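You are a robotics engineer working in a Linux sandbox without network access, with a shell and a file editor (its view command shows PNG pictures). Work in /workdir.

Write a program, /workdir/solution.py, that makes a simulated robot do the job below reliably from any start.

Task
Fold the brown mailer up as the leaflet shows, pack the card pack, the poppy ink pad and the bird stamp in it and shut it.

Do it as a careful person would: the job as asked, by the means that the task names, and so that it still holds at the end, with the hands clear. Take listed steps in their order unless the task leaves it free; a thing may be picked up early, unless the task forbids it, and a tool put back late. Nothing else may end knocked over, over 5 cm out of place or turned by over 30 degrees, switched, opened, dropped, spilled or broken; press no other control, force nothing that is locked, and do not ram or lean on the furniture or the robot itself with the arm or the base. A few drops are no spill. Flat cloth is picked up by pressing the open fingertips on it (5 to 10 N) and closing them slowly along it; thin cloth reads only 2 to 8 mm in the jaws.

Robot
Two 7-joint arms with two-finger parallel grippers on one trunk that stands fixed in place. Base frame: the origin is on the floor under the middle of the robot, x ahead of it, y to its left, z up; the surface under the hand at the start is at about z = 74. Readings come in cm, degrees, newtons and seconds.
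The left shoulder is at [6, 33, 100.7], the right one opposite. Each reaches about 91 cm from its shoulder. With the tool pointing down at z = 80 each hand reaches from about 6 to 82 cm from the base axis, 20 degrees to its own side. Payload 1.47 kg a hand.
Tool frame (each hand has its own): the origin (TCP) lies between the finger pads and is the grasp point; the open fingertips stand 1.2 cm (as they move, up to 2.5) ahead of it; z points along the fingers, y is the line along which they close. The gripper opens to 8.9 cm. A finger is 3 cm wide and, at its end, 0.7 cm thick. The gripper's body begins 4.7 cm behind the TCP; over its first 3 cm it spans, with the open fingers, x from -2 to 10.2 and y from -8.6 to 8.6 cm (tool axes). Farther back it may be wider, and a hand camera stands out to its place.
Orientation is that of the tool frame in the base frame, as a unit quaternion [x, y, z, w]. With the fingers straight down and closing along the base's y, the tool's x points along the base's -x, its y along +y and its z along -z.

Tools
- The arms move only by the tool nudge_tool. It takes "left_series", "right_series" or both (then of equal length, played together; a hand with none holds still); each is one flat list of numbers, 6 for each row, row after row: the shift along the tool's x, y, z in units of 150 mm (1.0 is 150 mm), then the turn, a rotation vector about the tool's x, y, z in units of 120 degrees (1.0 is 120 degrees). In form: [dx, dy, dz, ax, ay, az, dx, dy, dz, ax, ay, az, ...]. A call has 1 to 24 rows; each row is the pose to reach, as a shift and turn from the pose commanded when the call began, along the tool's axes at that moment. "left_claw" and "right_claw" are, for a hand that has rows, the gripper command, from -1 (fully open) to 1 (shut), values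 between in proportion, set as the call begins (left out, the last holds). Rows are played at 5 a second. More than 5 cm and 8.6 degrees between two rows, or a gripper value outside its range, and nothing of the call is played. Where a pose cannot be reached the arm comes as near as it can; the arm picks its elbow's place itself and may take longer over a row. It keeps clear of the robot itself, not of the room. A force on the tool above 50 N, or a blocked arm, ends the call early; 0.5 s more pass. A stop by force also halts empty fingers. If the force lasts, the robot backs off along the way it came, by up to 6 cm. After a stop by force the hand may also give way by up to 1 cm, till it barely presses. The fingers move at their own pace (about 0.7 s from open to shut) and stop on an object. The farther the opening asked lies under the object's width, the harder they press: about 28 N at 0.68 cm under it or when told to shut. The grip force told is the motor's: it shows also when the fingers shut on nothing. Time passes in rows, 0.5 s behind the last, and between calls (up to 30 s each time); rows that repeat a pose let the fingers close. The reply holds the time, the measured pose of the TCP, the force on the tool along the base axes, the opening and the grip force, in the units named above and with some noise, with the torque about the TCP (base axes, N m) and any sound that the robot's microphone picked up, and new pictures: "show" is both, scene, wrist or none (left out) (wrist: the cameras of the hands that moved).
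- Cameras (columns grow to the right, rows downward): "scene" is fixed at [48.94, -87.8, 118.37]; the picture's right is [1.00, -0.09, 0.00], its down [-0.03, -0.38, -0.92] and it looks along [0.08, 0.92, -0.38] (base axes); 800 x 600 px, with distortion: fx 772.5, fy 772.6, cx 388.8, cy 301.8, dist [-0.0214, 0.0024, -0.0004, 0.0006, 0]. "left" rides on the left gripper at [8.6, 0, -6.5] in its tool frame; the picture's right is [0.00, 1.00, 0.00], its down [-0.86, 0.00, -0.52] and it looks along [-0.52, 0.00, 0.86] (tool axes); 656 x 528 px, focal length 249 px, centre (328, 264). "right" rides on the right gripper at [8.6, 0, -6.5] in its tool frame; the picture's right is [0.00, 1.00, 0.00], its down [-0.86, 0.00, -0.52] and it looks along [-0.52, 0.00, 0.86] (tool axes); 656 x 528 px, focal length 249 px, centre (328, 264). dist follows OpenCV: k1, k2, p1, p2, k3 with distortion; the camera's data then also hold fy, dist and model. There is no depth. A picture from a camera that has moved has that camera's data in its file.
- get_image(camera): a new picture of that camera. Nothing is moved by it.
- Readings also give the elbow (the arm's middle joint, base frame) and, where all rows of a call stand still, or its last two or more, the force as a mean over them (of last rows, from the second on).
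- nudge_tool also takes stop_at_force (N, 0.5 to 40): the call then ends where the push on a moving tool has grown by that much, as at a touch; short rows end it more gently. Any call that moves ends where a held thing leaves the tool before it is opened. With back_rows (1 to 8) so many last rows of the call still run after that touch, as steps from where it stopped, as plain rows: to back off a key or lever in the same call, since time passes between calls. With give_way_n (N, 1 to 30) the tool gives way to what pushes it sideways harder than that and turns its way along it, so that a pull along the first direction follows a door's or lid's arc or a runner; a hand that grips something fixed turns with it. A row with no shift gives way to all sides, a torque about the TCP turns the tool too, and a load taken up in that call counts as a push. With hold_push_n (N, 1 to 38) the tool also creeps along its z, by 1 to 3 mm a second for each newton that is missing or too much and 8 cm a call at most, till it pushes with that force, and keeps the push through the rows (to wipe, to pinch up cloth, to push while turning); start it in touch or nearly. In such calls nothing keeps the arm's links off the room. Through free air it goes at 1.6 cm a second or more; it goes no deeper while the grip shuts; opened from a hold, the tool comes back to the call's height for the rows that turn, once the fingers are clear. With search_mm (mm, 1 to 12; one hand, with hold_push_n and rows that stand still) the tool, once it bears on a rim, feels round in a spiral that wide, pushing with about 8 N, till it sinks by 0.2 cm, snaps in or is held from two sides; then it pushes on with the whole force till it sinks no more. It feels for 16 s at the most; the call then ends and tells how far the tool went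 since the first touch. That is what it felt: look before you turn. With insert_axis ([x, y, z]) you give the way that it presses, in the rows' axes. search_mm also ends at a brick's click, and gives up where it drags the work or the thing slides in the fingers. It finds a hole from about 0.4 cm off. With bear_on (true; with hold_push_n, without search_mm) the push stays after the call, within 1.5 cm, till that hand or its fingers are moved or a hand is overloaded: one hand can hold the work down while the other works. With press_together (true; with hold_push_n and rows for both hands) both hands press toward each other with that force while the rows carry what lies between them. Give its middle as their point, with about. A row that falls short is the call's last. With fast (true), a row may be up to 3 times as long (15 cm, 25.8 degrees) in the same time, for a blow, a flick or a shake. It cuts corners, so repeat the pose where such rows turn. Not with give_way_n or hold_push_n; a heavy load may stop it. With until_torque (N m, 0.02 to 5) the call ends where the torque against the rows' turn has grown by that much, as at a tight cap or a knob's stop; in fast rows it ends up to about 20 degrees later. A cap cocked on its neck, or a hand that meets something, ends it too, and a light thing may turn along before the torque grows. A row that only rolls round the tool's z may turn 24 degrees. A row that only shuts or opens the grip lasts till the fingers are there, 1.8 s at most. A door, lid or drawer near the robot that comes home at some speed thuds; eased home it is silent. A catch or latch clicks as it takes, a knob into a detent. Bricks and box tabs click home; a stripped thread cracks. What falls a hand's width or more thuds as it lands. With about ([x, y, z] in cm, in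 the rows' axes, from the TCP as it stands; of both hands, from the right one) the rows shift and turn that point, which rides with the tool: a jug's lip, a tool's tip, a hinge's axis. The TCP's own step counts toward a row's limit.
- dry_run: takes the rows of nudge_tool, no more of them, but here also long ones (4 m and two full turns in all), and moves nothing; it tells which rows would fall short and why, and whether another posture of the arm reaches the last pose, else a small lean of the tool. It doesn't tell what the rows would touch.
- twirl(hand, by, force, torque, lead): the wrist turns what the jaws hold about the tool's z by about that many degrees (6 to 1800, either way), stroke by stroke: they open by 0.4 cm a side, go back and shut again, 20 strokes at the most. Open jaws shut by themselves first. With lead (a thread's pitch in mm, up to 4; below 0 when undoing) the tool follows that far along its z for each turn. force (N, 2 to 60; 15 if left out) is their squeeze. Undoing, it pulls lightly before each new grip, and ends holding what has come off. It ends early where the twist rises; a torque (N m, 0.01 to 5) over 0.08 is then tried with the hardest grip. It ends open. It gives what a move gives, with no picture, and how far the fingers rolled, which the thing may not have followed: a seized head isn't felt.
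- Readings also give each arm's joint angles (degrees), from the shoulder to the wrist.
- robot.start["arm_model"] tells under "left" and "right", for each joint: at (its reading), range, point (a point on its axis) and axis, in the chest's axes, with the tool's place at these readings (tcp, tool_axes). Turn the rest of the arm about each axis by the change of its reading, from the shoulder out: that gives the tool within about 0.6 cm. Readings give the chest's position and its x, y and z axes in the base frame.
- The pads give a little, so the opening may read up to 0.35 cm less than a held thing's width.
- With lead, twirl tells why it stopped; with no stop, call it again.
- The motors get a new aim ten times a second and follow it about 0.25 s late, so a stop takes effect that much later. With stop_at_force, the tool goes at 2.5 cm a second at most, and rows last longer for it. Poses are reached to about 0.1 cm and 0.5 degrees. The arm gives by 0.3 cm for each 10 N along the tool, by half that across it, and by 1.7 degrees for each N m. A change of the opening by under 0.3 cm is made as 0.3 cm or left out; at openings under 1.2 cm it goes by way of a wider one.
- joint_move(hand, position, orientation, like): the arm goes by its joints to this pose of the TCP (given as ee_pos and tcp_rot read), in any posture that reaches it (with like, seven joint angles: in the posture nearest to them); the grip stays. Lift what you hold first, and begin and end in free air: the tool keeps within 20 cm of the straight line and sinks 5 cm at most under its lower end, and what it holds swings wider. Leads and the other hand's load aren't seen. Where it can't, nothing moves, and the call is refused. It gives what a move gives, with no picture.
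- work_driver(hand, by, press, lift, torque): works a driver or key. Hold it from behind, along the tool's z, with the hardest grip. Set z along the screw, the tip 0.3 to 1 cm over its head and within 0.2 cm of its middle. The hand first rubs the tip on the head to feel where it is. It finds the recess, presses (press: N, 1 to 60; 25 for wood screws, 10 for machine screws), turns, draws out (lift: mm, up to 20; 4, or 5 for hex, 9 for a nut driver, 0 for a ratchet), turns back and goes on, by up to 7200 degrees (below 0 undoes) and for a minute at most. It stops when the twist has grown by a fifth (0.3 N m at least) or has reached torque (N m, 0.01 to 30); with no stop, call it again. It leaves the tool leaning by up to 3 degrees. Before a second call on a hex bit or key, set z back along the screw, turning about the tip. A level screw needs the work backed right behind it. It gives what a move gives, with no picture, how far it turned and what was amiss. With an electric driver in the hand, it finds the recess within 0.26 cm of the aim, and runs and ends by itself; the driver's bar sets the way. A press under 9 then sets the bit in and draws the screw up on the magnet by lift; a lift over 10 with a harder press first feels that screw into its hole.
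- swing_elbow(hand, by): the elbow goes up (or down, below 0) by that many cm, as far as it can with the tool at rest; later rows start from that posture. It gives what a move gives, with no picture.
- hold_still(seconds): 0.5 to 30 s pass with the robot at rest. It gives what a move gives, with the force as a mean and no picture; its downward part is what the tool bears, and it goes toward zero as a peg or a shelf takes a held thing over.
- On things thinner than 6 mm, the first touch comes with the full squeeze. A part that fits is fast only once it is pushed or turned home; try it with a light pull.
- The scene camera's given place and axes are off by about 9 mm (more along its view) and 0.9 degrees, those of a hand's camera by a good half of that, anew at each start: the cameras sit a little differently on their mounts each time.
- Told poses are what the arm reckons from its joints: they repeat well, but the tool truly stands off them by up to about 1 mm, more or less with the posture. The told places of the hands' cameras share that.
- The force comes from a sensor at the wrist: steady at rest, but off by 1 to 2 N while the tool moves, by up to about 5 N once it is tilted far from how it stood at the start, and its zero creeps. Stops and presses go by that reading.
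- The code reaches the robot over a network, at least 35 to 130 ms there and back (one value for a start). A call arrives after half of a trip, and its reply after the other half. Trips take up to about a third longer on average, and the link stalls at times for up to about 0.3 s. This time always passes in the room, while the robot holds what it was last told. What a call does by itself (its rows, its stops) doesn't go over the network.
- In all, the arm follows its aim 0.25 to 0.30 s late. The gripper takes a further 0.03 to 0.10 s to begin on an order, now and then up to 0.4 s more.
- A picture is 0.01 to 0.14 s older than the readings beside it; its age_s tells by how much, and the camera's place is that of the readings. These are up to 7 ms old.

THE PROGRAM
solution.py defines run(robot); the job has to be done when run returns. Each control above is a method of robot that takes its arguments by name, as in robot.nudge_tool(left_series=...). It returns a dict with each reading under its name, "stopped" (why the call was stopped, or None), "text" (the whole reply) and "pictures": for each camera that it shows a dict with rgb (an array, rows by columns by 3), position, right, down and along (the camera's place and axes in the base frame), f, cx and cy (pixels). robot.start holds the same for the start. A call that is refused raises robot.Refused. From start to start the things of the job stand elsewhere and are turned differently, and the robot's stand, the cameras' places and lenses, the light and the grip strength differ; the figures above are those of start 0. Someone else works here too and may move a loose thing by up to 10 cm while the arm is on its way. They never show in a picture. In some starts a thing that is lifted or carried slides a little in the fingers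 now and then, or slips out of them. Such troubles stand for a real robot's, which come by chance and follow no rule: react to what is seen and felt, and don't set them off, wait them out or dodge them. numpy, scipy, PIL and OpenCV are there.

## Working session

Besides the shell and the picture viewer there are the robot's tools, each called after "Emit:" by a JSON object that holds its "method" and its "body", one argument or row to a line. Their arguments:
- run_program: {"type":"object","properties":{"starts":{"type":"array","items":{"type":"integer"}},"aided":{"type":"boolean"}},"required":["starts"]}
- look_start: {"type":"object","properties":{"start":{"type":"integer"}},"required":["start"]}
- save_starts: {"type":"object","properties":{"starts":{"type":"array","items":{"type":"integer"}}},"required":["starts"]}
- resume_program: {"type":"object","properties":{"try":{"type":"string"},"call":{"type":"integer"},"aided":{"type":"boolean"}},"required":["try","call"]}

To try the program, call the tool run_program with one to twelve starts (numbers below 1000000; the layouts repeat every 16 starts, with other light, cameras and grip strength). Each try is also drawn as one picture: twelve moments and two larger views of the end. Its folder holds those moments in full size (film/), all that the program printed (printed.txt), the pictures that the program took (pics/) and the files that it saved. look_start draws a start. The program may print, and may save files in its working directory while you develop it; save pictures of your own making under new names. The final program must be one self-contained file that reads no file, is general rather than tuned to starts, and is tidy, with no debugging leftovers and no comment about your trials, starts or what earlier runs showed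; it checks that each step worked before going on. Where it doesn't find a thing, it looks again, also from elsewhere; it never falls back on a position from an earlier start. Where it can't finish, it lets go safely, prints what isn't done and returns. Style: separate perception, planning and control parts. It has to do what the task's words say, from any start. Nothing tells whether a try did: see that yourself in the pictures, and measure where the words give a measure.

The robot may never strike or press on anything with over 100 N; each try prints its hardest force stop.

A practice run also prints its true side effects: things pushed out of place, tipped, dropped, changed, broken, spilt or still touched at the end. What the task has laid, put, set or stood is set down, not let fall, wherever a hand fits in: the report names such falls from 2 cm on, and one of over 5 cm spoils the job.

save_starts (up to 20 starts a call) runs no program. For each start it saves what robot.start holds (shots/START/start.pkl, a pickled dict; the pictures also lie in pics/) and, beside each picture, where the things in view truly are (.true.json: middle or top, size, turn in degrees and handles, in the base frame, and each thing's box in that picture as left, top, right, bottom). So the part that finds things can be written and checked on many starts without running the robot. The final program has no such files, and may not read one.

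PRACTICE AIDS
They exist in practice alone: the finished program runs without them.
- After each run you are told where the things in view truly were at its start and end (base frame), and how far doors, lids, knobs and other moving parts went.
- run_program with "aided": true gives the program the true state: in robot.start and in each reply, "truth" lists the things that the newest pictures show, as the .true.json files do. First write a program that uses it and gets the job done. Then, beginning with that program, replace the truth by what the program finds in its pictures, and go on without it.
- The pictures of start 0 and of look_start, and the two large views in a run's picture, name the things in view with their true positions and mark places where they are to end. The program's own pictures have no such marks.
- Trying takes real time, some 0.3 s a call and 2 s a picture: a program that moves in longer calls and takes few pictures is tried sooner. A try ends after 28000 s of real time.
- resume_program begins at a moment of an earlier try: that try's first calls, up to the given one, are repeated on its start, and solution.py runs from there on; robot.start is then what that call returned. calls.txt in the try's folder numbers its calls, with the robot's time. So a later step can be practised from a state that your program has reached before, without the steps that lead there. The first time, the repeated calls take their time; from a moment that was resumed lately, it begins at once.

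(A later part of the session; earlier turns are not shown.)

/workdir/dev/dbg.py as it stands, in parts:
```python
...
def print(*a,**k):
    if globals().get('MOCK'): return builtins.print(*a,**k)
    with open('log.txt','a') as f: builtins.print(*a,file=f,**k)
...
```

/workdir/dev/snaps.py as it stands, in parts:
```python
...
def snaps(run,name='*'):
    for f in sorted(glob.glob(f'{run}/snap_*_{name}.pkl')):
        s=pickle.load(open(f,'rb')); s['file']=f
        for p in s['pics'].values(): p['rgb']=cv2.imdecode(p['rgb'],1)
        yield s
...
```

```bash
cd /workdir && for f in dev/dbg.py dev/snaps.py dev/s2.py dev/s3.py dev/s4.py; do echo "#### $f"; cat $f; done
```

```text
#### dev/dbg.py


# ---------------- dev only ----------------
import builtins, pickle
def print(*a,**k):
    if globals().get('MOCK'): return builtins.print(*a,**k)
    with open('log.txt','a') as f: builtins.print(*a,file=f,**k)
def r1(v): return '['+' '.join(f'{x:.1f}' for x in v)+']'
def r0(v): return '['+' '.join(f'{x:.0f}' for x in v)+']'
SH={'front wall':'F','back wall':'B','left front ear':'lfe','right front ear':'rfe','left back ear':'lbe','right back ear':'rbe','left outer wall':'lo','left wall top':'lt','left inner wall':'li','right outer wall':'ro','right wall top':'rt','right inner wall':'ri','lid':'lid','left lid wing':'lw','right lid wing':'rw','tuck flap':'tk'}
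TRUTH={}; SEEN=set(); OLD={}; EXTRA=[]
def note_truth(rep):
    t=rep.get('truth')
    if t:
        SEEN.clear()
        for x in t: n=x['name'].replace('brown mailer ',''); TRUTH[n]=x; SEEN.add(n)
_call=Arms.call
def _dbg_call(s,name,**a):
    rep=_call(s,name,**a); note_truth(rep); s.calls=getattr(s,'calls',0)+1
    for line in rep.get('text','').split('\n'):
        if line.strip() and not line.startswith(('t:','left_','right_','chest','left joints','right joints','truth','picture','taken')): EXTRA.append('<'+line[:110]+'>')
    return rep
Arms.call=_dbg_call
def true_frame():
    m=TRUTH['brown mailer']; return Frame(m['centre'][0],m['centre'][1],m['yaw'],74.0)
def log(arms,tag,hands='lr',m=None):
    if 'brown mailer' not in TRUTH and m is None: return print(tag,arms.reply['t'])
    m=m or true_frame(); o=f"{tag} #{getattr(arms,'calls',0)} t{arms.reply['t']:.0f}"
    for h in HANDS:
        if h[0] not in hands: continue
        w=arms.opening(h); o+=f" |{h[0]}{r1(m.local(arms.pose(h).tip(w)))} F{r1(arms.force(h)@m.axes)}"+(f' w{w}' if w>.1 else '')
    if 'brown mailer' in TRUTH:
        cur={SH.get(k,k):round(v['now']) for k,v in TRUTH.items() if 'now' in v}
        t=TRUTH['brown mailer']; cur['c']=(*t['centre'],t['yaw'],t['tilt'])
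        ch={k:v for k,v in cur.items() if v!=OLD.get(k,0) and (k=='c' or abs(v-OLD.get(k,0))>1)}
        OLD.update(ch); o+=' | '+' '.join(f'{k}={v}' for k,v in ch.items()).replace(', ',',')
    print(o,*EXTRA); EXTRA.clear()
def keep(arms,name,*cams):
    if globals().get('MOCK'): return
    for c in cams or ('scene',): cv2.imwrite(f'k_{name}_{c}.png',arms.picture(c)['rgb'][...,::-1])
def guarded(f):
    def run(robot):
        arms=Arms(robot); note_truth(robot.start)
        try: f(arms)
        except Trouble as e:
            print('TROUBLE',str(e)[:200],r0(arms.reply['left_joint angles']),r0(arms.reply['right_joint angles'])); log(arms,'ABORT'); keep(arms,'z')
    return run
def MOCKED(a):
    if globals().get('MOCK'): home(a,'left'); home(a,'right')
def snap(arms,name,cams=('left','right','scene')):
    if globals().get('MOCK'): return
    pics={}; seen=set()
    for c in cams:
        p=dict(arms.picture(c)); seen|=SEEN; p['rgb']=cv2.imencode('.png',p['rgb'])[1]; pics[c]=p
    snap.n=getattr(snap,'n',0)+1
    pickle.dump({'pics':pics,'truth':dict(TRUTH),'seen':seen,'reply':{k:v for k,v in arms.reply.items() if k not in('pictures','truth','text')}},open(f'snap_{snap.n:02d}_{name}.pkl','wb'))
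#### dev/snaps.py
import glob,pickle,cv2,numpy as np
def snaps(run,name='*'):
    for f in sorted(glob.glob(f'{run}/snap_*_{name}.pkl')):
        s=pickle.load(open(f,'rb')); s['file']=f
        for p in s['pics'].values(): p['rgb']=cv2.imdecode(p['rgb'],1)
        yield s
def montage(ims,n,path,scale=1):
    ims=[cv2.resize(i,(int(656*scale),int(528*scale)),interpolation=cv2.INTER_AREA) if scale else i for i in ims]
    while len(ims)%n: ims.append(ims[0]*0)
    cv2.imwrite(path,np.vstack([np.hstack(ims[i:i+n]) for i in range(0,len(ims),n)])[...,::-1])
#### dev/s2.py

EDGE=40.0
def mix(t,ts,vs):
    vs=np.array(vs,float); return np.interp(t,ts,vs) if vs.ndim==1 else np.array([np.interp(t,ts,c) for c in vs.T])
def down(n): return (0,0,-n)
def drag0(a):
    home(a,'left'); home(a,'right'); log(a,'posture')
    m=true_frame(); T=lambda Y,Z: m.touch('left',(0,Y,Z),opening=8.9)
    a.move({'left':[T(4,8),T(4,1)],'right':[m.hand('right',(32,5,20),(20,0),90)]},openings={'left':8.9,'right':0})
    a.go('left',T(4,-.4)); a.go('left',T(-2,-.4),step=.6); a.go('left',T(-2,4)); log(a,'drag','l')
def behind_lid(m,ang,X=9.5,r=14.5):
    gap=1.5*abs(cos(ang))+.7*sin(ang)+.15
    lean=mix(ang,[20,60,90,140],[(75,-3),(74,12),(66,20),(52,12)])
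    return m.hand('right',(X,HALF_DEPTH+r*cos(ang)+gap*sin(ang),.15+r*sin(ang)-gap*cos(ang)),lean,90)
def hold_outer(m,Z=.3,Y=-2): return m.touch('left',(-15.2,Y,Z),(-52,0),90,6)
def back_wall(a):
    m=true_frame(); ye=EDGE-m.origin[0]
    S=lambda Z: m.touch('left',(0,ye-4,Z),opening=8.9)
    U=lambda X,Z=2.8: m.hand('right',(X,19.8,Z),(75,-3),90)
    a.move({'left':[S(5),S(1)],'right':[U(20,10),U(19,4)]})
    a.go('left',S(-.8),step=.4); log(a,'seesaw'); keep(a,'a','scene','right')
    a.go('right',U(18),U(10.5),step=2); log(a,'under')
    H=lambda Z: m.touch('left',(-1,-1.3,Z),opening=8.9)
    a.go('left',S(1.5),step=.6); a.go('left',S(5),H(7),H(3)); a.go('left',H(.3).pushing(down(24)),step=1); log(a,'hold')
    m=true_frame()
    for a0,a1 in ((20,55),(55,96),(96,52)):
        a.go('right',*[behind_lid(m,x) for x in np.linspace(a0,a1,8)]); log(a,f'a{a1}')
    a.go('left',H(.3),H(4)); a.go('left',m.touch('left',(-10,-2,7),(-15,0),70,6),hold_outer(m,5),hold_outer(m,1),opening=6); a.go('left',hold_outer(m).pushing(down(22)),step=1); log(a,'hold2')
    m=true_frame()
    for a0,a1 in ((55,110),(110,143)):
        a.go('right',*[behind_lid(m,x) for x in np.linspace(a0,a1,8)]); log(a,f'a{a1}')
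    keep(a,'b'); a.wait(10); log(a,'held')
    a.go('right',*[behind_lid(m,x) for x in np.linspace(143,62,10)]); a.go('right',a.aim['right'].backed(12)); log(a,'free')
def front_wall(a):
    m=true_frame(); X=-4.5; lean=(25,-38); spin=180
    R=m.hand('right',(0,0,0),lean,spin).axes; z=R[:,2]@m.axes; n=R[:,0]@m.axes
    def arc(ang,out=0):
        E=np.array([X,-6.15-7.25*cos(ang),.15+7.25*sin(ang)]); N=np.array([0,-sin(ang),-cos(ang)])
        C=E+1.8*z if ang<50 else np.array([X,-6.15-5.5*cos(ang),.15+5.5*sin(ang)])
        C[0]=X
        return m.hand('right',C+.15*N-1.5*n-[0,out,0],lean,spin).pushing(m.vector(*(-N*3.5*min(1,ang/15))))
    a.move({'right':[m.hand('right',(28,-2,20),(20,0),130),m.hand('right',(16,-15,14),(5,-25),180),arc(0,2.7).raised(7),arc(0,2.7)],'left':[hold_outer(m,1),hold_outer(m,1,2)]})
    a.go('left',hold_outer(m,.3,2).pushing(down(22)),step=1); log(a,'pre')
    for a0,a1 in ((0,56),(56,142)):
        a.go('right',*[arc(x) for x in np.linspace(a0,a1,12)]); log(a,f'a{a1}')
    a.wait(10); log(a,'held')
    a.go('right',*[arc(x) for x in np.linspace(138,60,8)]); log(a,'back')
    a.move({'left':[hold_outer(m,.3,2),hold_outer(m,.3,2).backed(8),m.hand('left',(-22,-4,16),(-30,0),180)],'right':[a.aim['right'].backed(5),m.hand('right',(16,-15,14),(5,-25),180),m.hand('right',(28,-2,20),(20,0),130)]}); log(a,'free')
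#### dev/s3.py

def pinch_pose(m,h,X=3.5,Z=3.8,Y=-6.15,w=0): s=SIDE[h]; return m.hand(h,(s*X,Y,Z),(s*28,0),270,w)
def pinch_front(a,h):
    m=true_frame()
    a.go(h,pinch_pose(m,h,13,17,-7),pinch_pose(m,h,6.5,9.5,-6.8),pinch_pose(m,h,Y=-6.3),opening=4)
    a.grip(h,0,4)
    a.go(h,pinch_pose(m,h).pushing(down(4))); log(a,'seat',h[0])
def unpinch(a,h):
    m=true_frame()
    a.grip(h,4); a.go(h,pinch_pose(m,h,7,10,-6.5),pinch_pose(m,h,18,18,-7)); log(a,'unpinch',h[0])
def ear_poses(m,h,e,spin):
    s=SIDE[h]
    def P(X,Y,Z=2.8): return m.hand(h,(s*X,e*Y,Z),(s*60,0),spin)
    arc=[P(9.49+.4+4*cos(t)+.15*sin(t),6.15-4*sin(t)+1.5+.15*cos(t)) for t in (0,15,30,45,60,75)]
    return [P(18,9.8),P(13.6,9.6)],arc+[P(10,3),P(8.7,2.6),P(7.3,2.6),P(6,2.9)],[P(12,2.4),P(18,2.4)]
def ears(a,h,spin=80):
    s=SIDE[h]
    for e in (1,-1):
        m=true_frame(); pre,push,out=ear_poses(m,h,e,spin if e>0 else 100)
        if e==1: a.go(h,m.hand(h,(s*22,8,9),(s*55,0),spin),opening=0)
        a.go(h,*pre); a.go(h,*push); log(a,f'ear{e}'); a.wait(3)
        a.go(h,*out); log(a,'out')
def side_poses(m,h):
    s=SIDE[h]
    def P(X,Z,ln,w=0,sp=0): return m.hand(h,(s*X,0,Z),(s*ln,0),sp,w)
    def arc(t,r,d,ln,sp): return P(9.83+r*cos(t)+d*sin(t),.15+r*sin(t)-d*cos(t),ln,0,sp)
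    def jaws(X,Z,ln,w): return P(X-w/2*cos(ln),Z+w/2*sin(ln),ln,w)
    return P,arc,jaws
def side(a,h,tilt=8):
    m=true_frame(); s=SIDE[h]; o=OTHER[h]; P,arc,jaws=side_poses(m,h); seat=a.aim[o]
    a.move({o:[seat.turned(m.point(-s*25,0,0),m.vector(0,-s,0),tilt)],h:[P(24,11,58,0,90),P(28.5,8,58,0,90),P(28,3,58,0,90)]}); log(a,'tilt'); keep(a,'a','scene',h)
    a.go(h,P(22,3,58,0,90)); a.go(o,seat.turned(m.point(-s*25,0,0),m.vector(0,-s,0),tilt/2),seat); log(a,'under')
    a.go(h,arc(25,12.5,1.5,58,90),arc(40,12.3,1.5,54,80),arc(55,12,1.4,46,60),arc(70,11.5,1.2,36,35),arc(85,11,.8,26,10),P(9.6,11,22)); log(a,'up')
    a.go(h,P(8.8,10.7,20),P(8.6,10.4,20),P(8.6,10.4,20),opening=6); log(a,'open')
    a.go(h,jaws(11,7.5,20,6),jaws(10.3,6,20,6),step=1); log(a,'r85'); keep(a,'b','scene',h)
    a.go(h,jaws(10.2,3,20,6),step=1); log(a,'r120')
    a.go(h,jaws(10.15,3,12,4),opening=4); log(a,'w4'); keep(a,'c','scene',h)
    a.go(h,jaws(10.1,3,5,2.3),opening=2.3); log(a,'w2')
    a.go(h,P(9.5,3,0),P(9.5,3,0),P(9.5,3,0),P(9.5,3,0),opening=0); log(a,'shut'); keep(a,'d','scene',h)
    a.grip(h,3); log(a,'open')
    a.go(h,P(9.5,10,0),P(18,16,20)); log(a,'free'); keep(a,'e','scene',h)

HOME_Q={'left':[76,-54,-86,110,-29,75,-90],'right':[0,10,30,120,10,55,-70]}
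def home_pose(h): return Frame(48,24,-90,74).hand(h,(-20,-6,26) if h=='left' else (30,-6,26),(SIDE[h]*15,0),90)
def home(a,h):
    a.go(h,home_pose(h)); a.take_posture(h,HOME_Q[h])
#### dev/s4.py

def pinch_pose(m,h,X=4.5,Z=3.8,Y=-6.15,w=0): s=SIDE[h]; return m.hand(h,(s*X,Y,Z),(s*35,0),90,w)
def straddle(m,Z,X=-9.5): return m.hand('left',(X,-.1,Z),(0,0),0)
def look(a,*cams):
    for c in cams: a.picture(c)
def pinch_front(a,h):
    m=true_frame()
    a.go(h,pinch_pose(m,h,14,16,-7),pinch_pose(m,h,8.5,9.5,-6.8),pinch_pose(m,h,Y=-6.3),opening=4)
    a.grip(h,0,4)
    a.go(h,pinch_pose(m,h).pushing(down(4))); log(a,'seat',h[0])
def lock_walls(a):
    m=true_frame()
    a.go('left',m.hand('left',(-19,-2,9),(-55,0),90),m.hand('left',(-16,-2,18),(-20,0),70)); a.take_posture('left',HOME_Q['left'])
    a.go('left',m.hand('left',(-14,-1,14),(-10,-6),0),straddle(m,10,-10.2),straddle(m,3,-10),opening=5)
    a.go('left',straddle(m,1.2),straddle(m,1.2),opening=2); a.go('left',straddle(m,.45).pushing(down(8)),step=.5); log(a,'press')
    a.grip('right',4); a.go('right',pinch_pose(m,'right',7,10,-6.5),pinch_pose(m,'right',18,16,-4))
    a.go('right',m.hand('right',(26,12,16),(55,5),90),behind_lid(m,58,22),behind_lid(m,58),opening=0)
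    a.go('right',*[behind_lid(m,x) for x in np.linspace(60,94,6)],behind_lid(m,86)); look(a,'scene'); log(a,'lid')
    a.go('left',straddle(m,1.6)); a.grip('left',0,4); look(a,'scene'); log(a,'pinch')
    a.go('right',behind_lid(m,76),behind_lid(m,76,22),m.hand('right',(26,6,14),(45,0),80)); a.take_posture('right',[0,30,10,110,20,50,-90]); look(a,'scene','right'); log(a,'locked')
def side_poses(m,h):
    s=SIDE[h]
    def P(X,Z,ln,w=0,sp=0): return m.hand(h,(s*X,-.5,Z),(s*ln,-3),sp,w)
    def arc(t,r,d,ln,sp): return P(9.83+r*cos(t)+d*sin(t),.15+r*sin(t)-d*cos(t),ln,0,sp)
    def inner(X,Z,ln,w,sp=0): return P(X+w/2*cos(ln),Z-w/2*sin(ln),ln,w,sp)
    def outer(X,Z,ln,w): return P(X-w/2*cos(ln),Z+w/2*sin(ln),ln,w)
    def roll(t,r,ln,sp=0,F=5):
        d=.15+.7*abs(sin(90-t-ln))
        return P(9.83-r*sin(t)+d*cos(t),7.46+r*cos(t)+d*sin(t),ln,0,sp).pushing(m.vector(-s*cos(t),0,-sin(t))*F)
    return P,arc,inner,outer,roll
def side_up(a,h,tilt=8,pivot=25):
    m=true_frame(); s=SIDE[h]; o=OTHER[h]; P,arc,inner,outer,roll=side_poses(m,h); seat=a.aim[o]
    T=lambda t: seat.turned(m.point(-s*pivot,0,0),m.vector(0,-s,0),t)
    a.move({o:[T(tilt)],h:[P(24,11,58,0,90),P(28.5,8,58,0,90),P(28,3,58,0,90)]},openings={h:0}); log(a,'tilt')
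    a.go(h,P(22,3,58,0,90)); a.go(o,T(tilt/2),seat)
    a.go(h,arc(25,12.5,1.5,58,90),arc(40,12.3,1.5,54,80),arc(55,11.5,1.4,46,60),arc(70,10.3,1.2,36,35),roll(0,2.1,30,15,0)); look(a,h,'scene'); log(a,'up')
def side_roll(a,h,screw):
    m=true_frame(); s=SIDE[h]; o=OTHER[h]; P,arc,inner,outer,roll=side_poses(m,h)
    if screw:
        z=a.pose(o).tip()[2]-74
        a.go(o,straddle(m,z-.2).pushing(down(9)),step=.5); look(a,h,'scene'); log(a,'screw')
        a.go(o,straddle(m,a.pose('left').tip()[2]-74).pushing(down(3)))
    a.go(h,roll(20,2.1,29,10),roll(45,2.1,26,5),step=.6); look(a,h); log(a,'r45',h[0])
    a.go(h,roll(70,2.3,16),roll(90,2.6,5),roll(108,2.8,0),step=.6); log(a,'r108',h[0])
    a.go(h,roll(60,3,10,0,0),P(11,12,20,0,10),P(17,12,25,0,15)); log(a,'off',h[0])
    a.go(h,inner(15.5,12,26,6,15),inner(15.5,12,26,6,15),inner(11,11,26,6,10),inner(7,9.8,24,6,0),opening=6); log(a,'again',h[0])
    a.go(h,outer(10.6,6.2,18,6),outer(10.3,5.5,15,6),step=1); look(a,h); log(a,'r95',h[0])
    a.go(h,outer(10.2,3,15,6),step=1); log(a,'r120',h[0])
def side_close(a,h):
    m=true_frame(); s=SIDE[h]; o=OTHER[h]; P,arc,inner,outer,roll=side_poses(m,h)
    a.go(h,outer(10.2,2.4,4,4.4),opening=4.4); log(a,'w4',h[0])
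    a.go(h,outer(10.5,1.9,-8,3.3),opening=3.3); log(a,'w3',h[0])
    a.go(h,P(9.3,1.6,-8,2),P(9.6,1.6,-8,1.5),P(9.7,1.6,-8,1.5),opening=0); log(a,'w2',h[0])
    a.go(h,*[P(9.5,1.6,0)]*3); log(a,'shut')
    a.grip(h,2.5); a.wait(1); look(a,h); log(a,'open',h[0]); keep(a,'d'+h[0],h)
def swap_to_left(a):
    m=true_frame(); P=side_poses(m,'right')[0]
    a.grip('right',0,4); a.go('right',a.aim['right'].pushing(down(4)))
    a.grip('left',3); look(a,'scene','right'); log(a,'released'); a.go('left',straddle(m,10),m.hand('left',(-16,0,15),(-15,0),20),m.hand('left',(-22,0,14),(-30,0),80))
```

```bash
cd /workdir && for f in dev/s5.py dev/s6.py dev/s7.py dev/s8.py dev/r.py util.py; do echo "#### $f"; cat $f; done
```

```text
#### dev/s5.py

def press_top(a,h,F=18):
    m=true_frame(); s=SIDE[h]; T=lambda Z: m.hand(h,(s*9.5,-.5,Z),(0,-3),0)
    a.go(h,T(11),T(9),opening=0); a.go(h,T(7.6).pushing(down(F)),step=.6); look(a,h); log(a,'press',h[0]); a.go(h,T(10)); look(a,h); log(a,'off',h[0])
def slide(a,x,y):
    m=true_frame(); n=Frame(x,y,-90,74); p=a.aim['right']
    a.go('right',Pose(n.point(*m.local(p.place)),n.axes@m.axes.T@p.axes),step=2); look(a,'scene'); log(a,'slid')
GOODS=(('card pack',5.5,1.6),('poppy ink pad',4.6,1.6),('bird stamp',4.2,1.8))
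def pack(a):
    m=true_frame(); z=.3
    for name,w,hgt in GOODS:
        look(a,'scene'); t=TRUTH[name]; yaw=t['yaw']-90; spin=(-90-yaw+10)%180-10
        g=Frame(t['centre'][0],t['centre'][1],-90,74); G=lambda Z: g.hand('right',(0,0,Z),(0,0),spin,w)
        a.go('right',G(14),G(4),opening=w+1.6); a.go('right',G(.75),step=1.5); a.grip('right',w-.4,3); log(a,'grip','r'); print(a.reply['right_grasp_force'])
        B=lambda Z: m.hand('right',(0,.4,Z),(0,0),0,w)
        a.go('right',G(4),G(14),m.hand('right',(18,-2,14),(0,0),0,w),m.hand('right',(10,-2,12),(0,0),0,w),B(11),B(z+1.2)); log(a,'over','r')
        print(a.go('right',B(z-.4),step=.3,stop_at_force=4)); log(a,'down','r')
        a.grip('right',w+.9,2); a.go('right',B(11),m.hand('right',(10,-2,13),(0,0),0,w),m.hand('right',(18,-2,14),(0,0),0,w)); z+=hgt
        look(a,'right'); print(name,TRUTH[name])
#### dev/s6.py

def tuck_pose(m,t,th=0,w=0,X=6,r=4,B=86):
    p=m.hand('right',(X,6.15,19.38+r),(65,0),270); ax=m.vector(1,0,0)
    return p.turned(m.point(0,6.15,19.38),ax,t).turned(m.point(0,6.15,7.48),ax,th).turned(m.point(0,6.15,.15),ax,B-90)
def tuck(a,top=130):
    m=true_frame(); p=tuck_pose(m,0)
    a.go('right',m.hand('right',(22,-2,24),(30,0),130),m.hand('right',(22,4,30),(60,0),250),p.backed(7),opening=6); a.take_posture('right',[18,25,6,101,77,58,67]); keep(a,'a','right','scene')
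    a.go('right',p); a.grip('right',0,4); log(a,'tpinch')
    for t0,t1 in ((0,45),(45,90),(90,top)):
        a.go('right',*[tuck_pose(m,t) for t in np.linspace(t0,t1,7)[1:]]); look(a,'scene'); log(a,f't{t1}')
    a.wait(8); a.go('right',*[tuck_pose(m,t) for t in np.linspace(top,75,8)[1:]]); look(a,'scene'); log(a,'t75')
    a.grip('right',3); a.go('right',a.aim['right'].backed(7),m.hand('right',(24,2,22),(55,0),100)); keep(a,'b'); log(a,'free')
def tip_on(m,h,C,n,lean,spin,F=0):
    R=m.hand(h,(0,0,0),lean,spin).axes; nb=m.vector(*n)
    return m.hand(h,np.array(C)+np.array(n)*(1.5*abs(nb@R[:,0])+.7*abs(nb@R[:,1])),lean,spin).pushing(-nb*F)
def wing_pose(m,h,f,r=4.8,v=5.4,out=0,Y=7.0,F=3):
    s=SIDE[h]; d=np.array([s*cos(f),-sin(f),0]); n=np.array([s*sin(f),cos(f),0])
    lean=mix(f,[0,60,110,160],[(66,12),(68,5),(68,-8),(62,-28)])
    return tip_on(m,h,np.array([s*8.62,Y,7.48+v])+r*d+(.15+out)*n,n,(s*lean[0],lean[1]),90+mix(f,[0,60,110,160],[-10,-4,6,22]),F)
def wing(a,h,top=165):
    m=true_frame(); s=SIDE[h]; p=wing_pose(m,h,0,out=2)
    a.go(h,m.hand(h,(s*24,6,17),(s*58,5),90),p.backed(5),p,opening=0); log(a,'behind')
    for f0,f1 in ((0,45),(45,90),(90,135),(135,top)):
        a.go(h,*[wing_pose(m,h,f) for f in np.linspace(f0,f1,5)[1:]]); look(a,'scene',h); log(a,f'f{f1}')
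    keep(a,'c'+h[0],'scene',h); a.wait(8); look(a,'scene'); log(a,'held')
    a.go(h,*[wing_pose(m,h,f,F=0) for f in np.linspace(top,80,8)[1:]]); a.go(h,m.hand(h,(s*22,0,16),(s*55,0),90)); look(a,'scene',h); log(a,'free')
def unpinch(a,h):
    m=true_frame()
    a.grip(h,4); a.go(h,pinch_pose(m,h,8.5,9.5,-6.5),pinch_pose(m,h,20,16,-6)); log(a,'unpinch',h[0])
#### dev/s7.py

def hold_top(m,h,Y=-2,Z=0): s=SIDE[h]; return m.hand(h,(s*10.05,Y,7.63+Z),(s*32,0),180)
HY,HZ=6.2,7.48
def on_lid(th,r,gap=.15): return np.array([HY-r*sin(th)+gap*cos(th),HZ+r*cos(th)+gap*sin(th)])
def by_rear(m,B,lam,w): return m.hand('left',(0,*(B-w/2*np.array([cos(lam),-sin(lam)]))),(0,lam),270,w)
def by_front(m,A,th,w):
    A=np.array(A,float); o=on_lid(th,0); d=np.array([-sin(th),cos(th)]); k=(A-o)@d
    B=o+d*(k-np.sqrt(w*w-((A-o)@(A-o)-k*k))); v=B-A
    return by_rear(m,B,-np.degrees(np.arctan2(v[1],v[0])),w)
def on_tuck(th,t,r): return on_lid(th,11.9,0)+r*np.array([-sin(th+t),cos(th+t)])+.15*np.array([cos(th+t),sin(th+t)])
def shut(a):
    m=true_frame()
    unpinch(a,'right')
    a.go('right',m.hand('right',(17,-2,14),(32,0),180),hold_top(m,'right',Z=3),hold_top(m,'right',Z=.7),opening=0); a.go('right',hold_top(m,'right').pushing(down(15)),step=.6); log(a,'hold')
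    p=by_rear(m,on_lid(0,9.4,.9),15,8.9)
    a.go('left',m.hand('left',(-18,-2,27),(-10,0),200),p.backed(7),p,opening=8.9); keep(a,'a','scene','left'); log(a,'astride')
    a.go('left',*[by_rear(m,on_lid(x,9.4),15,8.9) for x in np.linspace(0,35,8)]); look(a,'scene'); log(a,'th35')
    a.go('left',*[by_rear(m,on_lid(37,9.2),15,7)]*2,opening=7); look(a,'scene'); log(a,'w7')
    for A,th in ((on_tuck(40,74,4.4),40),(on_tuck(45,92,5),45),(on_tuck(50,105,5.75),50),((-5.25,8.7),53),((-5.15,8.4),59),((-5.6,8.4),66),((-6.2,8.5),76),((-6.5,8.6),86)):
        a.go('left',by_front(m,A,th,7),step=.5); look(a,'scene','left'); log(a,f'th{th}')
        if th in (53,66): keep(a,f'b{th}','scene')
    a.go('left',by_front(m,(-6.5,8.6),90,7).pushing(down(15)),step=.5); look(a,'scene','left'); log(a,'press')
    a.go('left',by_front(m,(-6.5,8.6),90,7).raised(2),step=.5); a.go('left',a.aim['left'].raised(8)); a.wait(3); keep(a,'c','scene','left'); log(a,'free')
#### dev/s8.py

BASE=Frame(0,0,-90,74)
def survey_poses():
    P=lambda h,x,y,z,lean,spin: BASE.hand(h,(-y,x,z),lean,spin)
    return [{'left':P('left',54,30,22,(-30,0),90),'right':P('right',54,0,22,(30,0),90)},
            {'left':P('left',52,30,18,(-22,-15),175),'right':P('right',52,0,18,(28,-15),175)},
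            {'left':P('left',49,26,20,(-12,0),5),'right':P('right',49,0,20,(15,0),15)}]
def survey(a):
    S=survey_poses(); a.move({h:[p] for h,p in S[0].items()},openings={'left':0,'right':0})
    for h in HANDS: a.take_posture(h,HOME_Q[h])
    for i,P in enumerate(S):
        a.move({h:[p] for h,p in P.items()}); snap(a,f'survey{i}',HANDS+(('scene',) if i==0 else ())); log(a,f'survey{i}','')
def drag(a,bench,goal,gain=1.0,F=8,step=1.5):
    m=true_frame(); turn=(goal.yaw-m.yaw)*gain; shift=(goal.origin-m.origin)*gain
    def P(h,k,Z):
        s=SIDE[h]; f=Frame(*(m.origin+shift*min(1,k*1.3))[:2],m.yaw+turn*k,74)
        return bench.touch(h,bench.local(f.point(s*13.5,0,Z))-[s*1.36,0,0],(s*25,0),90)
    a.move({h:[P(h,0,8),P(h,0,1.3)] for h in HANDS})
    a.move({h:[P(h,0,.3).pushing(down(F))] for h in HANDS},step=.7); log(a,'on')
    n=int(max(np.linalg.norm(shift)*1.3+abs(turn)*.24,3)/step)+1
    a.move({h:[P(h,k,.3).pushing(down(F)) for k in np.linspace(0,1,n+1)[1:]] for h in HANDS}); log(a,'dragged')
    a.move({h:[P(h,1,1.5),bench.hand(h,bench.local(goal.point(SIDE[h]*17,2,18)),(SIDE[h]*30,0),90)] for h in HANDS}); snap(a,'drag',HANDS); log(a,'off','')
#### dev/r.py
@guarded
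def run(a):
    m=true_frame(); bench=Frame(m.origin[0]-14,0,-90,74); goal=Frame(bench.origin[0]+7.6,25,-90,74); print('goal',goal.origin); log(a,'start','')
    survey(a); drag(a,bench,goal); drag(a,bench,goal)
#### util.py
import pickle, json, numpy as np, cv2
from PIL import Image
def load(i): return pickle.load(open(f'/workdir/shots/{i}/start.pkl','rb'))
def truth(i):
    th={}
    for c in ['scene','left','right']:
        for t in json.load(open(f'/workdir/shots/{i}/pics/000_{c}.true.json'))['things']:
            th[t['name']]=t
    return th
def proj(p,P):
    P=np.asarray(P,float); d=P-np.asarray(p['position'])
    z=d@np.asarray(p['along']); z=np.where(z>0.1,z,np.nan)
    x=d@np.asarray(p['right'])/z; y=d@np.asarray(p['down'])/z
    if 'dist' in p:
        k1,k2,p1,p2,k3=p['dist']; r2=x*x+y*y; k=1+k1*r2+k2*r2*r2+k3*r2**3
        x,y=x*k+2*p1*x*y+p2*(r2+2*x*x), y*k+p1*(r2+2*y*y)+2*p2*x*y
    return np.stack([x*p['f']+p['cx'],y*p.get('fy',p['f'])+p['cy']],-1)
def ortho(p,org,ex,ey,xr,yr,res):
    xs=np.arange(xr[0],xr[1],1/res); ys=np.arange(yr[1],yr[0],-1/res)
    X,Y=np.meshgrid(xs,ys)
    P=np.asarray(org)+X[...,None]*np.asarray(ex)+Y[...,None]*np.asarray(ey)
    uv=np.nan_to_num(proj(p,P),nan=-100).astype(np.float32)
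    return cv2.remap(p['rgb'],uv[...,0],uv[...,1],cv2.INTER_CUBIC)
```

```bash
cd /workdir && cat dev/mock.py dev/kin.py | head -250; ls runs/041_start0 runs/041_start0/* | head -60; python3 - <<'P'
import sys; sys.path.insert(0,'dev')
from snaps import *
s=next(snaps('runs/041_start0'))
print(s.keys()); print({k:(v if k!='rgb' else v.shape) for k,v in s['pics']['left'].items()})
for k,v in s['truth'].items(): print(k,v)
P
```

```text
"""kinematic mock: python3 dev/mock.py [x y yaw] runs solution.py and prints the worst margins per log() section"""
import sys; sys.path.insert(0,'/workdir/dev'); sys.path.insert(0,'/workdir')
from kin import *
from scipy.spatial import ConvexHull
import cv2
def track(K,q,p,R):
    for it in range(12):
        pp,RR,P,A=K.fk(q)
        e=np.r_[p-pp,25*Rot.from_matrix(R@RR.T).as_rotvec()]; n=np.linalg.norm(e)
        if n<.02: break
        J=np.vstack([np.cross(A,pp-P).T,25*A.T])
        q=q+np.degrees(J.T@np.linalg.solve(J@J.T+np.eye(6)*.3,e*min(1,2.5/n)))
    return q,n
def margins(K,q):
    pp,RR,P,A=K.fk(q); J=np.vstack([np.cross(A,pp-P).T,25*A.T])
    m=np.minimum(q-K.rng[:,0],K.rng[:,1]-q); return m.min(),int(m.argmin())+1,np.linalg.svd(J)[1][-1]
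def segd(a,b,c,d):
    t=np.linspace(0,1,12)[:,None]; P=a+(b-a)*t; Q=c+(d-c)*t; return np.linalg.norm(P[:,None]-Q[None],axis=2).min()
_H={}
def hulls(w):
    k=round(w,1)
    if k not in _H:
        B=hand_boxes(w); B.append(np.array([[4.3*np.cos(a),4.3*np.sin(a),z] for a in np.arange(8)*np.pi/4 for z in (-15,-28)]))
        pts=[]
        for v in B:
            h=ConvexHull(v); e={tuple(sorted((s[i],s[(i+1)%3]))) for s in h.simplices for i in range(3)}
            pts+=[v[i]+(v[j]-v[i])*t for i,j in e for t in (0,.33,.66,1)]
        _H[k]=([ConvexHull(v).equations for v in B],np.unique(np.round(pts,2),axis=0),B)
    return _H[k]
PART=['fing','fing2','knuck']*2+['body','box','cam','brack','wrist']
def dist_pts(p,R,w,pts):
    L=(pts-p)@R; d=np.array([(L@E[:,:3].T+E[:,3]).max(1).min() for E in hulls(w)[0]]); return d
def hand_hand(a,b):
    d=dist_pts(*a,hulls(b[2])[1]@b[1].T+b[0]); return d.min()
def card_pts(S,m,angles,res=.5):
    out={}
    for n,(T,t) in S['fold'](angles).items():
        poly=np.array(S['PANELS'][n][3],np.float32); lo,hi=poly.min(0),poly.max(0)
        g=[(x,y) for x in np.arange(lo[0],hi[0],res) for y in np.arange(lo[1],hi[1],res) if cv2.pointPolygonTest(poly,(float(x),float(y)),False)>0]
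        g+=[a+(b-a)*k for a,b in zip(poly,np.roll(poly,1,0)) for k in np.linspace(0,1,int(np.linalg.norm(b-a)/.3)+2)]
        g=np.c_[np.array(g),np.full(len(g),.15)]; out[n]=(g@T.T+t)@m.axes.T+m.origin
    return out
def clear(S,m,angles,pose,w,lim=1.5):
    o=[]
    for n,pts in card_pts(S,m,angles).items():
        d=dist_pts(pose.place,pose.axes,w,pts)-.15
        if d.min()<lim: o.append(f"{S['SH'].get(n,n)}:"+'/'.join(f'{PART[i]}{d[i]:.1f}' for i in np.argsort(d)[:2] if d[i]<lim))
    z=(hulls(w)[1]@pose.axes.T+pose.place)[:,2].min()-74
    return ' '.join(o)+f' z{z:.1f}'
def draw(S,m,angles,hands,az=-60,el=20,sc=11,size=420,ctr=(0,3,9)):
    f=-np.array([np.cos(np.radians(el))*np.cos(np.radians(az)),np.cos(np.radians(el))*np.sin(np.radians(az)),np.sin(np.radians(el))]); r=np.cross(f,[0,0,1]); r/=np.linalg.norm(r); u=np.cross(r,f)
    zb=np.full((size,size),1e9); im=np.full((size,size,3),235,np.uint8); F=[]
    for n,(T,t) in S['fold'](angles).items():
        poly=np.array(S['PANELS'][n][3]); F.append((np.c_[poly,np.full(len(poly),.15)]@T.T+t,(90,160,220),1))
    for (pose,w),col in zip(hands,((200,120,90),(110,190,110),(150,150,150),(150,150,150))):
        for v in hulls(w)[2]:
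            V=m.local(v@pose.axes.T+pose.place); F+=[(V[s],col,0) for s in ConvexHull(v).simplices]
    yy,xx=np.mgrid[:size,:size]
    for V,col,edge in F:
        V=V-ctr; P=np.c_[size/2+sc*V@r,size/2-sc*V@u,V@f]; n=np.cross(V-V.mean(0),np.roll(V,1,0)-V.mean(0)).sum(0); n/=np.linalg.norm(n)+1e-9
        k=np.linalg.lstsq(np.c_[P[:,:2],np.ones(len(P))],P[:,2],rcond=None)[0]; M=np.zeros((size,size),np.uint8); pp=[np.round(P[:,:2]).astype(np.int32)]; cv2.fillPoly(M,pp,1)
        if edge: cv2.polylines(M,pp,True,2)
        d=np.clip(k[0]*xx+k[1]*yy+k[2],P[:,2].min(),P[:,2].max()); ok=(M>0)&(d<zb); zb[ok]=d[ok]; im[ok]=np.array(col)*(.55+.45*abs(n@unit3(np.array([.3,-.5,.8])))); im[ok&(M==2)]=0
    return im
def unit3(v): return v/np.linalg.norm(v)
class Mock:
    class Refused(Exception): pass
    def __init__(s,box,start=15):
        st=pickle.load(open(f'/workdir/shots/{start}/start.pkl','rb')); s.q={h:np.array(st[h+'_joint angles'],float) for h in KIN}; s.w={h:8.9 for h in KIN}; s.t=0; s.box=list(box); s.reset()
        s.cmd={h:KIN[h].fk(s.q[h])[:2] for h in KIN}; s.start=s.rep()
    def reset(s): s.worst={h:[999,0,99,0] for h in KIN}; s.hh=s.aa=99; s.moved=set()
    def rep(s):
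        r={'t':s.t,'stopped':None,'text':'','pictures':{},'truth':[{'name':'brown mailer','centre':[s.box[0],s.box[1],74.1],'yaw':s.box[2],'tilt':0}]}
        for h in KIN:
            p,R=s.cmd[h]; r.update({h+'_ee_pos':list(p),h+'_tcp_rot':list(Rot.from_matrix(R).as_quat()),h+'_ft_force':[0,0,0],h+'_wrist_torque':[0,0,0],h+'_width':round(s.w[h],1),h+'_joint angles':list(s.q[h])})
        return r
    def check(s):
        s.hh=min(s.hh,hand_hand(*[(*s.cmd[h],s.w[h]) for h in KIN]))
        A,B=(KIN[h].caps(s.q[h]) for h in KIN); s.aa=min(s.aa,min(segd(a[0],a[1],b[0],b[1])-a[2]-b[2] for a in A[2:] for b in B[2:]))
    def nudge_tool(s,**a):
        c0=dict(s.cmd); ser={h:np.reshape(a[h+'_series'],(-1,6)) for h in KIN if a.get(h+'_series')}
        for h in ser:
            if h+'_claw' in a: s.w[h]=(1-a[h+'_claw'])*4.45
        n=len(next(iter(ser.values())))
        for i in range(n):
            for h,v in ser.items():
                p=c0[h][0]+c0[h][1]@v[i,:3]*15; R=c0[h][1]@Rot.from_rotvec(np.radians(v[i,3:]*120)).as_matrix(); q0=s.q[h]
                s.q[h],e=track(KIN[h],q0,p,R); s.cmd[h]=(p,R); m,j,sv=margins(KIN[h],s.q[h]); W=s.worst[h]; s.moved.add(h)
                if m<W[0]: W[0],W[1]=m,j
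                W[2]=min(W[2],sv if e<.1 else -e); W[3]=max(W[3],abs(s.q[h]-q0).max())
            s.check()
        s.t+=n*.2+.6; return s.rep()
    def hold_still(s,seconds): s.t+=seconds; return s.rep()
    def get_image(s,camera): r=s.rep(); r['pictures']={camera:None}; return r
    def joint_move(s,hand,position,orientation,like):
        R=Rot.from_quat(orientation).as_matrix(); q,ok=KIN[hand].ik(np.array(position),R,like,pull=like); s.q[hand]=q; s.cmd[hand]=(np.array(position),R); s.t+=1.5
        if not ok: print('JM FAIL')
        return s.rep()
def load(path='/workdir/solution.py'):
    S={'MOCK':True}; exec(compile(open(path).read(),path,'exec'),S); return S
if __name__=='__main__':
    S=load(); box=[float(v) for v in sys.argv[1:4]] or [49,23.3,-90]; M=Mock(box)
    def log(arms,tag,*a,**k):
        print(f"{tag:10s} t{M.t:.0f}",*[f"|{h[0]} lim{W[0]:.0f}(J{W[1]}) sv{W[2]:.1f} dq{W[3]:.0f} {S['r0'](M.q[h])}" for h,W in M.worst.items() if h in M.moved],f'hh{M.hh:.0f} aa{M.aa:.0f}'); M.reset()
    S['log']=log; S['run'](M)
def postures(h,pose,n=40,seed=0):
    K=KIN[h]; rng=np.random.default_rng(seed); out=[]
    for i in range(n):
        j3=rng.uniform(-150,150); az=np.degrees(np.arctan2(abs(pose.place[1]-K.pt[0][1]),pose.place[0]-6))
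        q,ok=K.ik(pose.place,pose.axes,[az-j3*.8,rng.uniform(-40,60),j3,110,rng.uniform(-90,90),rng.uniform(0,90),rng.uniform(-150,100)],it=40)
        if ok and K.fk(q)[2][3][2]>106 and all(abs(q-o).max()>20 for o in out): out.append(q)
    return out
def follow(S,h,poses,q):
    K=KIN[h]; w=[999,0,99]
    for r in S['rows_through'](h,poses[0],poses[1:],4.5):
        q,e=track(K,q,r.place,r.axes); m,j,sv=margins(K,q)
        if m<w[0]: w[0],w[1]=m,j
        w[2]=min(w[2],sv if e<.1 else -e)
    return w,q
def best(S,h,poses,k=3,tag=''):
    R=[(follow(S,h,poses,q),q) for q in postures(h,poses[0])]
    R.sort(key=lambda r:-min(r[0][0][0],4*r[0][0][2]))
    for (w,qe),q in R[:k]: print(tag,h[0],f'lim{w[0]:.0f}(J{w[1]}) sv{w[2]:.1f}',S['r0'](q),'->',S['r0'](qe))
import numpy as np, pickle
from scipy.spatial.transform import Rotation as Rot
S0=pickle.load(open('/workdir/shots/0/start.pkl','rb'))
CH=np.array([0,0,100.71])
def rv(a,t):
    a=np.asarray(a)/np.linalg.norm(a); K=np.array([[0,-a[2],a[1]],[a[2],0,-a[0]],[-a[1],a[0],0]]); return np.eye(3)+np.sin(t)*K+(1-np.cos(t))*K@K
class Kin:
    def __init__(s,h):
        m=S0['arm_model'][h]; s.h=h; s.at=np.array(m['at']); s.rng=np.array(m['range']); s.pt=np.array(m['point'])+CH; s.ax=np.array(m['axis'])
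        s.tcp=np.array(m['tcp'])+CH; s.R=np.array(m['tool_axes']).T
        u,_,v=np.linalg.svd(s.R); s.R=u@v
    def fk(s,q):
        R=np.eye(3); t=np.zeros(3); P=[];A=[]
        for i in range(7):
            P.append(R@s.pt[i]+t); A.append(R@s.ax[i])
            Ri=rv(s.ax[i],np.radians(q[i]-s.at[i])); t=R@(s.pt[i]-Ri@s.pt[i])+t; R=R@Ri
        return R@s.tcp+t,R@s.R,np.array(P),np.array(A)
    def ik(s,p,R,q,it=80,pull=None):
        q=np.array(q,float)
        for k in range(it):
            pp,RR,P,A=s.fk(q)
            e=np.r_[p-pp,25*Rot.from_matrix(R@RR.T).as_rotvec()]
            if np.linalg.norm(e)<0.01 and (pull is None or k>25): return q,True
            J=np.vstack([np.cross(A,pp-P).T,25*A.T])
            Ji=J.T@np.linalg.inv(J@J.T+np.eye(6)*1.0)
            n=np.linalg.norm(e); dq=np.degrees(Ji@(e*min(1,10/max(n,1e-9))))
            if pull is not None and k<25: dq+=(np.eye(7)-np.linalg.pinv(J)@J)@(np.asarray(pull)-q)*0.3
            q=np.clip(q+dq,s.rng[:,0],s.rng[:,1])
        return q,False
    def caps(s,q):
        p,R,P,A=s.fk(q)
        f=P[4]-A[4]*np.sign((P[4]-P[3])@A[4])*34.25
        w=P[6]-R[:,2]*9.7
        fd=(P[4]-f)/34.25
        return [(P[0]-[0,0,26],P[0],6.0),(P[1],P[2],5.0),(P[3],P[3],6.0),(P[3],f+fd*9,4.8),(f+fd*9,P[4],4.5),(P[4],w,4.7),(w,P[6],4.3)]
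KIN={h:Kin(h) for h in ('left','right')}
def hand_boxes(w):
    """convex pieces (vertex lists) in tool frame for opening w"""
    sy=(w/2+2.6-3.5)/5.5; zj=-15+5.91+5.5*np.sqrt(1-sy*sy); yj=w/2+2.6; zt=zj+6.1; y=w/2
    out=[]
    def prism(yz,hx): return np.array([[x,a,b] for x in (-hx,hx) for a,b in yz])
    for s in (-1,1):
        out.append(prism([(s*y,zt),(s*(y+.7),zt),(s*(y+1.3),zt-3.8),(s*y,zt-3.8)],1.5))
        out.append(prism([(s*(y+.3),zt-3.8),(s*(y+1.6),zt-3.6),(s*(yj+1.0),zj+.4),(s*(yj+.8),zj-.8),(s*(y+.4),zt-5.2)],1.4))
        out.append(prism([(s*(yj+1.0),zj),(s*(yj+1.4),zj-1.5),(s*4.5,-9.6),(s*2,-7.5),(s*(y+.4),zt-4.6)],1.0))
    out.append(np.array([[x*a,yy*b,z] for a,b,z in ((2,4.9,-4.7),(2,4.9,-7.7),(3.2,5.3,-10),(3.75,4.5,-13),(3.75,3.75,-15)) for x in (-1,1) for yy in (-1,1)]))
    out.append(np.array([[x,yy,z] for x in (-2.5,-4.7) for yy in (-1.5,1.5) for z in (-8,-12.3)]))
    al=np.array([-.52,0,.86]); dn=np.array([-.86,0,-.52]); c=np.array([8.6,0,-6.5])
    out.append(np.array([c+a*al+d*dn+[0,yy,0] for a in (-2.8,0) for d in (-1.5,1.5) for yy in (-1.6,1.6)]))
    out.append(np.array([np.array(e)+d*np.array([.6,0,-.6])+[0,yy,0] for e in ((9.3,0,-8),(3,0,-14)) for d in (-.7,.7) for yy in (-.7,.7)]))
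    return out
runs/041_start0/calls.txt
runs/041_start0/film.png
runs/041_start0/log.txt
runs/041_start0/printed.txt
runs/041_start0/snap_01_survey0.pkl
runs/041_start0/snap_02_survey1.pkl
runs/041_start0/snap_03_survey2.pkl
runs/041_start0/snap_04_drag.pkl
runs/041_start0/snap_05_drag.pkl
runs/041_start0/solution.py

runs/041_start0:
calls.txt
film
film.png
log.txt
pics
printed.txt
snap_01_survey0.pkl
snap_02_survey1.pkl
snap_03_survey2.pkl
snap_04_drag.pkl
snap_05_drag.pkl
solution.py

runs/041_start0/film:
00_0s.png
01_6s.png
02_6s.png
03_11s.png
04_11s.png
05_11s.png
06_19s.png
07_19s.png
08_29s.png
09_34s.png
10_34s.png
11_38s.png

runs/041_start0/pics:
000_left.json
000_left.png
000_right.json
000_right.png
000_scene.json
000_scene.png
006_left.json
006_left.png
007_right.json
007_right.png
009_scene.json
009_scene.png
011_left.json
011_left.png
012_right.json
012_right.png
015_left.json
015_left.png
016_right.json
016_right.png
dict_keys(['pics', 'truth', 'seen', 'reply', 'file'])
{'position': array([ 53.94,  27.05, 108.09]), 'right': array([-1.    ,  0.0064, -0.0041]), 'down': array([0.0063, 0.9998, 0.0177]), 'along': array([ 0.0041,  0.0177, -0.9998]), 'f': 248.6, 'cx': 328.0, 'cy': 264.0, 'age_s': 0.051, 'rgb': (528, 656, 3)}
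brown mailer {'name': 'brown mailer', 'centre': [54.5, 7.8, 74.1], 'size': [19.6, 12.3, 0.3], 'yaw': -60.0, 'tilt': 0, 'foot_top_z': [74.0, 74.3]}
card pack {'name': 'card pack', 'centre': [64.2, -32.7, 75.2], 'size': [8.5, 5.5, 1.6], 'yaw': -140.0, 'tilt': 0, 'foot_top_z': [74.4, 76.0]}
inside {'name': 'brown mailer inside', 'top': [54.9, 8.0, 74.3], 'size': [15.2, 9.6], 'yaw': -60.0}
poppy ink pad {'name': 'poppy ink pad', 'centre': [58.8, -25.5, 75.2], 'size': [7.0, 4.6, 1.6], 'yaw': -147.0, 'tilt': 0, 'foot_top_z': [74.4, 76.0]}
bird stamp {'name': 'bird stamp', 'centre': [53.8, -18.6, 75.3], 'size': [5.0, 4.2, 1.8], 'yaw': -137.0, 'tilt': 0, 'foot_top_z': [74.4, 76.2]}
front wall {'name': 'brown mailer front wall', 'centre': [46.1, 2.9, 74.1], 'moves': 'turns', 'axis': [-0.51, 0.86, 0.0], 'pivot': [49.2, 4.7, 74.1], 'now': 0.0, 'shut_open': [90.0, 0.0]}
left front ear {'name': 'brown mailer left front ear', 'centre': [40.0, 13.5, 74.1], 'handles': [[39.2, 15.6, 74.1]], 'moves': 'turns', 'axis': [0.86, 0.51, 0.0], 'pivot': [41.2, 11.0, 74.1], 'now': -0.0, 'shut_open': [90.0, 0.0]}
left outer wall {'name': 'brown mailer left outer wall', 'centre': [47.7, 19.4, 74.1], 'moves': 'turns', 'axis': [0.86, 0.51, 0.0], 'pivot': [49.5, 16.3, 74.1], 'now': 0.0, 'shut_open': [90.0, 0.0]}
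left wall top {'name': 'brown mailer left wall top', 'centre': [45.6, 22.9, 74.1], 'moves': 'turns', 'axis': [0.86, 0.51, 0.0], 'pivot': [45.8, 22.6, 74.1], 'now': 0.0, 'shut_open': [90.0, 0.0]}
right front ear {'name': 'brown mailer right front ear', 'centre': [52.4, -7.7, 74.1], 'handles': [[53.8, -9.3, 74.1]], 'moves': 'turns', 'axis': [-0.86, -0.51, 0.0], 'pivot': [50.8, -5.4, 74.1], 'now': -0.0, 'shut_open': [90.0, 0.0]}
back wall {'name': 'brown mailer back wall', 'centre': [63.0, 12.8, 74.1], 'moves': 'turns', 'axis': [0.51, -0.86, 0.0], 'pivot': [59.8, 10.9, 74.1], 'now': -0.0, 'shut_open': [90.0, 0.0]}
left inner wall {'name': 'brown mailer left inner wall', 'centre': [43.7, 26.3, 74.1], 'handles': [[42.2, 28.7, 74.1]], 'moves': 'turns', 'axis': [0.86, 0.51, 0.0], 'pivot': [45.5, 23.2, 74.1], 'now': 0.0, 'shut_open': [90.0, 0.0]}
left back ear {'name': 'brown mailer left back ear', 'centre': [56.6, 23.3, 74.1], 'handles': [[55.2, 25.0, 74.1]], 'moves': 'turns', 'axis': [0.86, 0.51, 0.0], 'pivot': [58.2, 21.0, 74.1], 'now': 0.0, 'shut_open': [90.0, 0.0]}
right outer wall {'name': 'brown mailer right outer wall', 'centre': [61.3, -3.8, 74.1], 'moves': 'turns', 'axis': [-0.86, -0.51, 0.0], 'pivot': [59.5, -0.7, 74.1], 'now': 0.0, 'shut_open': [90.0, 0.0]}
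right wall top {'name': 'brown mailer right wall top', 'centre': [63.4, -7.3, 74.1], 'moves': 'turns', 'axis': [-0.86, -0.51, 0.0], 'pivot': [63.2, -7.0, 74.1], 'now': 0.0, 'shut_open': [90.0, 0.0]}
right back ear {'name': 'brown mailer right back ear', 'centre': [69.1, 2.1, 74.1], 'handles': [[69.8, 0.1, 74.1]], 'moves': 'turns', 'axis': [-0.86, -0.51, 0.0], 'pivot': [67.8, 4.6, 74.1], 'now': 0.0, 'shut_open': [90.0, 0.0]}
left lid wing {'name': 'brown mailer left lid wing', 'centre': [65.5, 27.5, 74.1], 'handles': [[65.1, 30.6, 74.1]], 'moves': 'turns', 'axis': [0.86, 0.51, 0.0], 'pivot': [66.7, 25.1, 74.1], 'now': 0.0, 'shut_open': [90.0, 0.0]}
right inner wall {'name': 'brown mailer right inner wall', 'centre': [65.4, -10.7, 74.1], 'handles': [[66.8, -13.1, 74.1]], 'moves': 'turns', 'axis': [-0.86, -0.51, 0.0], 'pivot': [63.5, -7.5, 74.1], 'now': 0.0, 'shut_open': [90.0, 0.0]}
```

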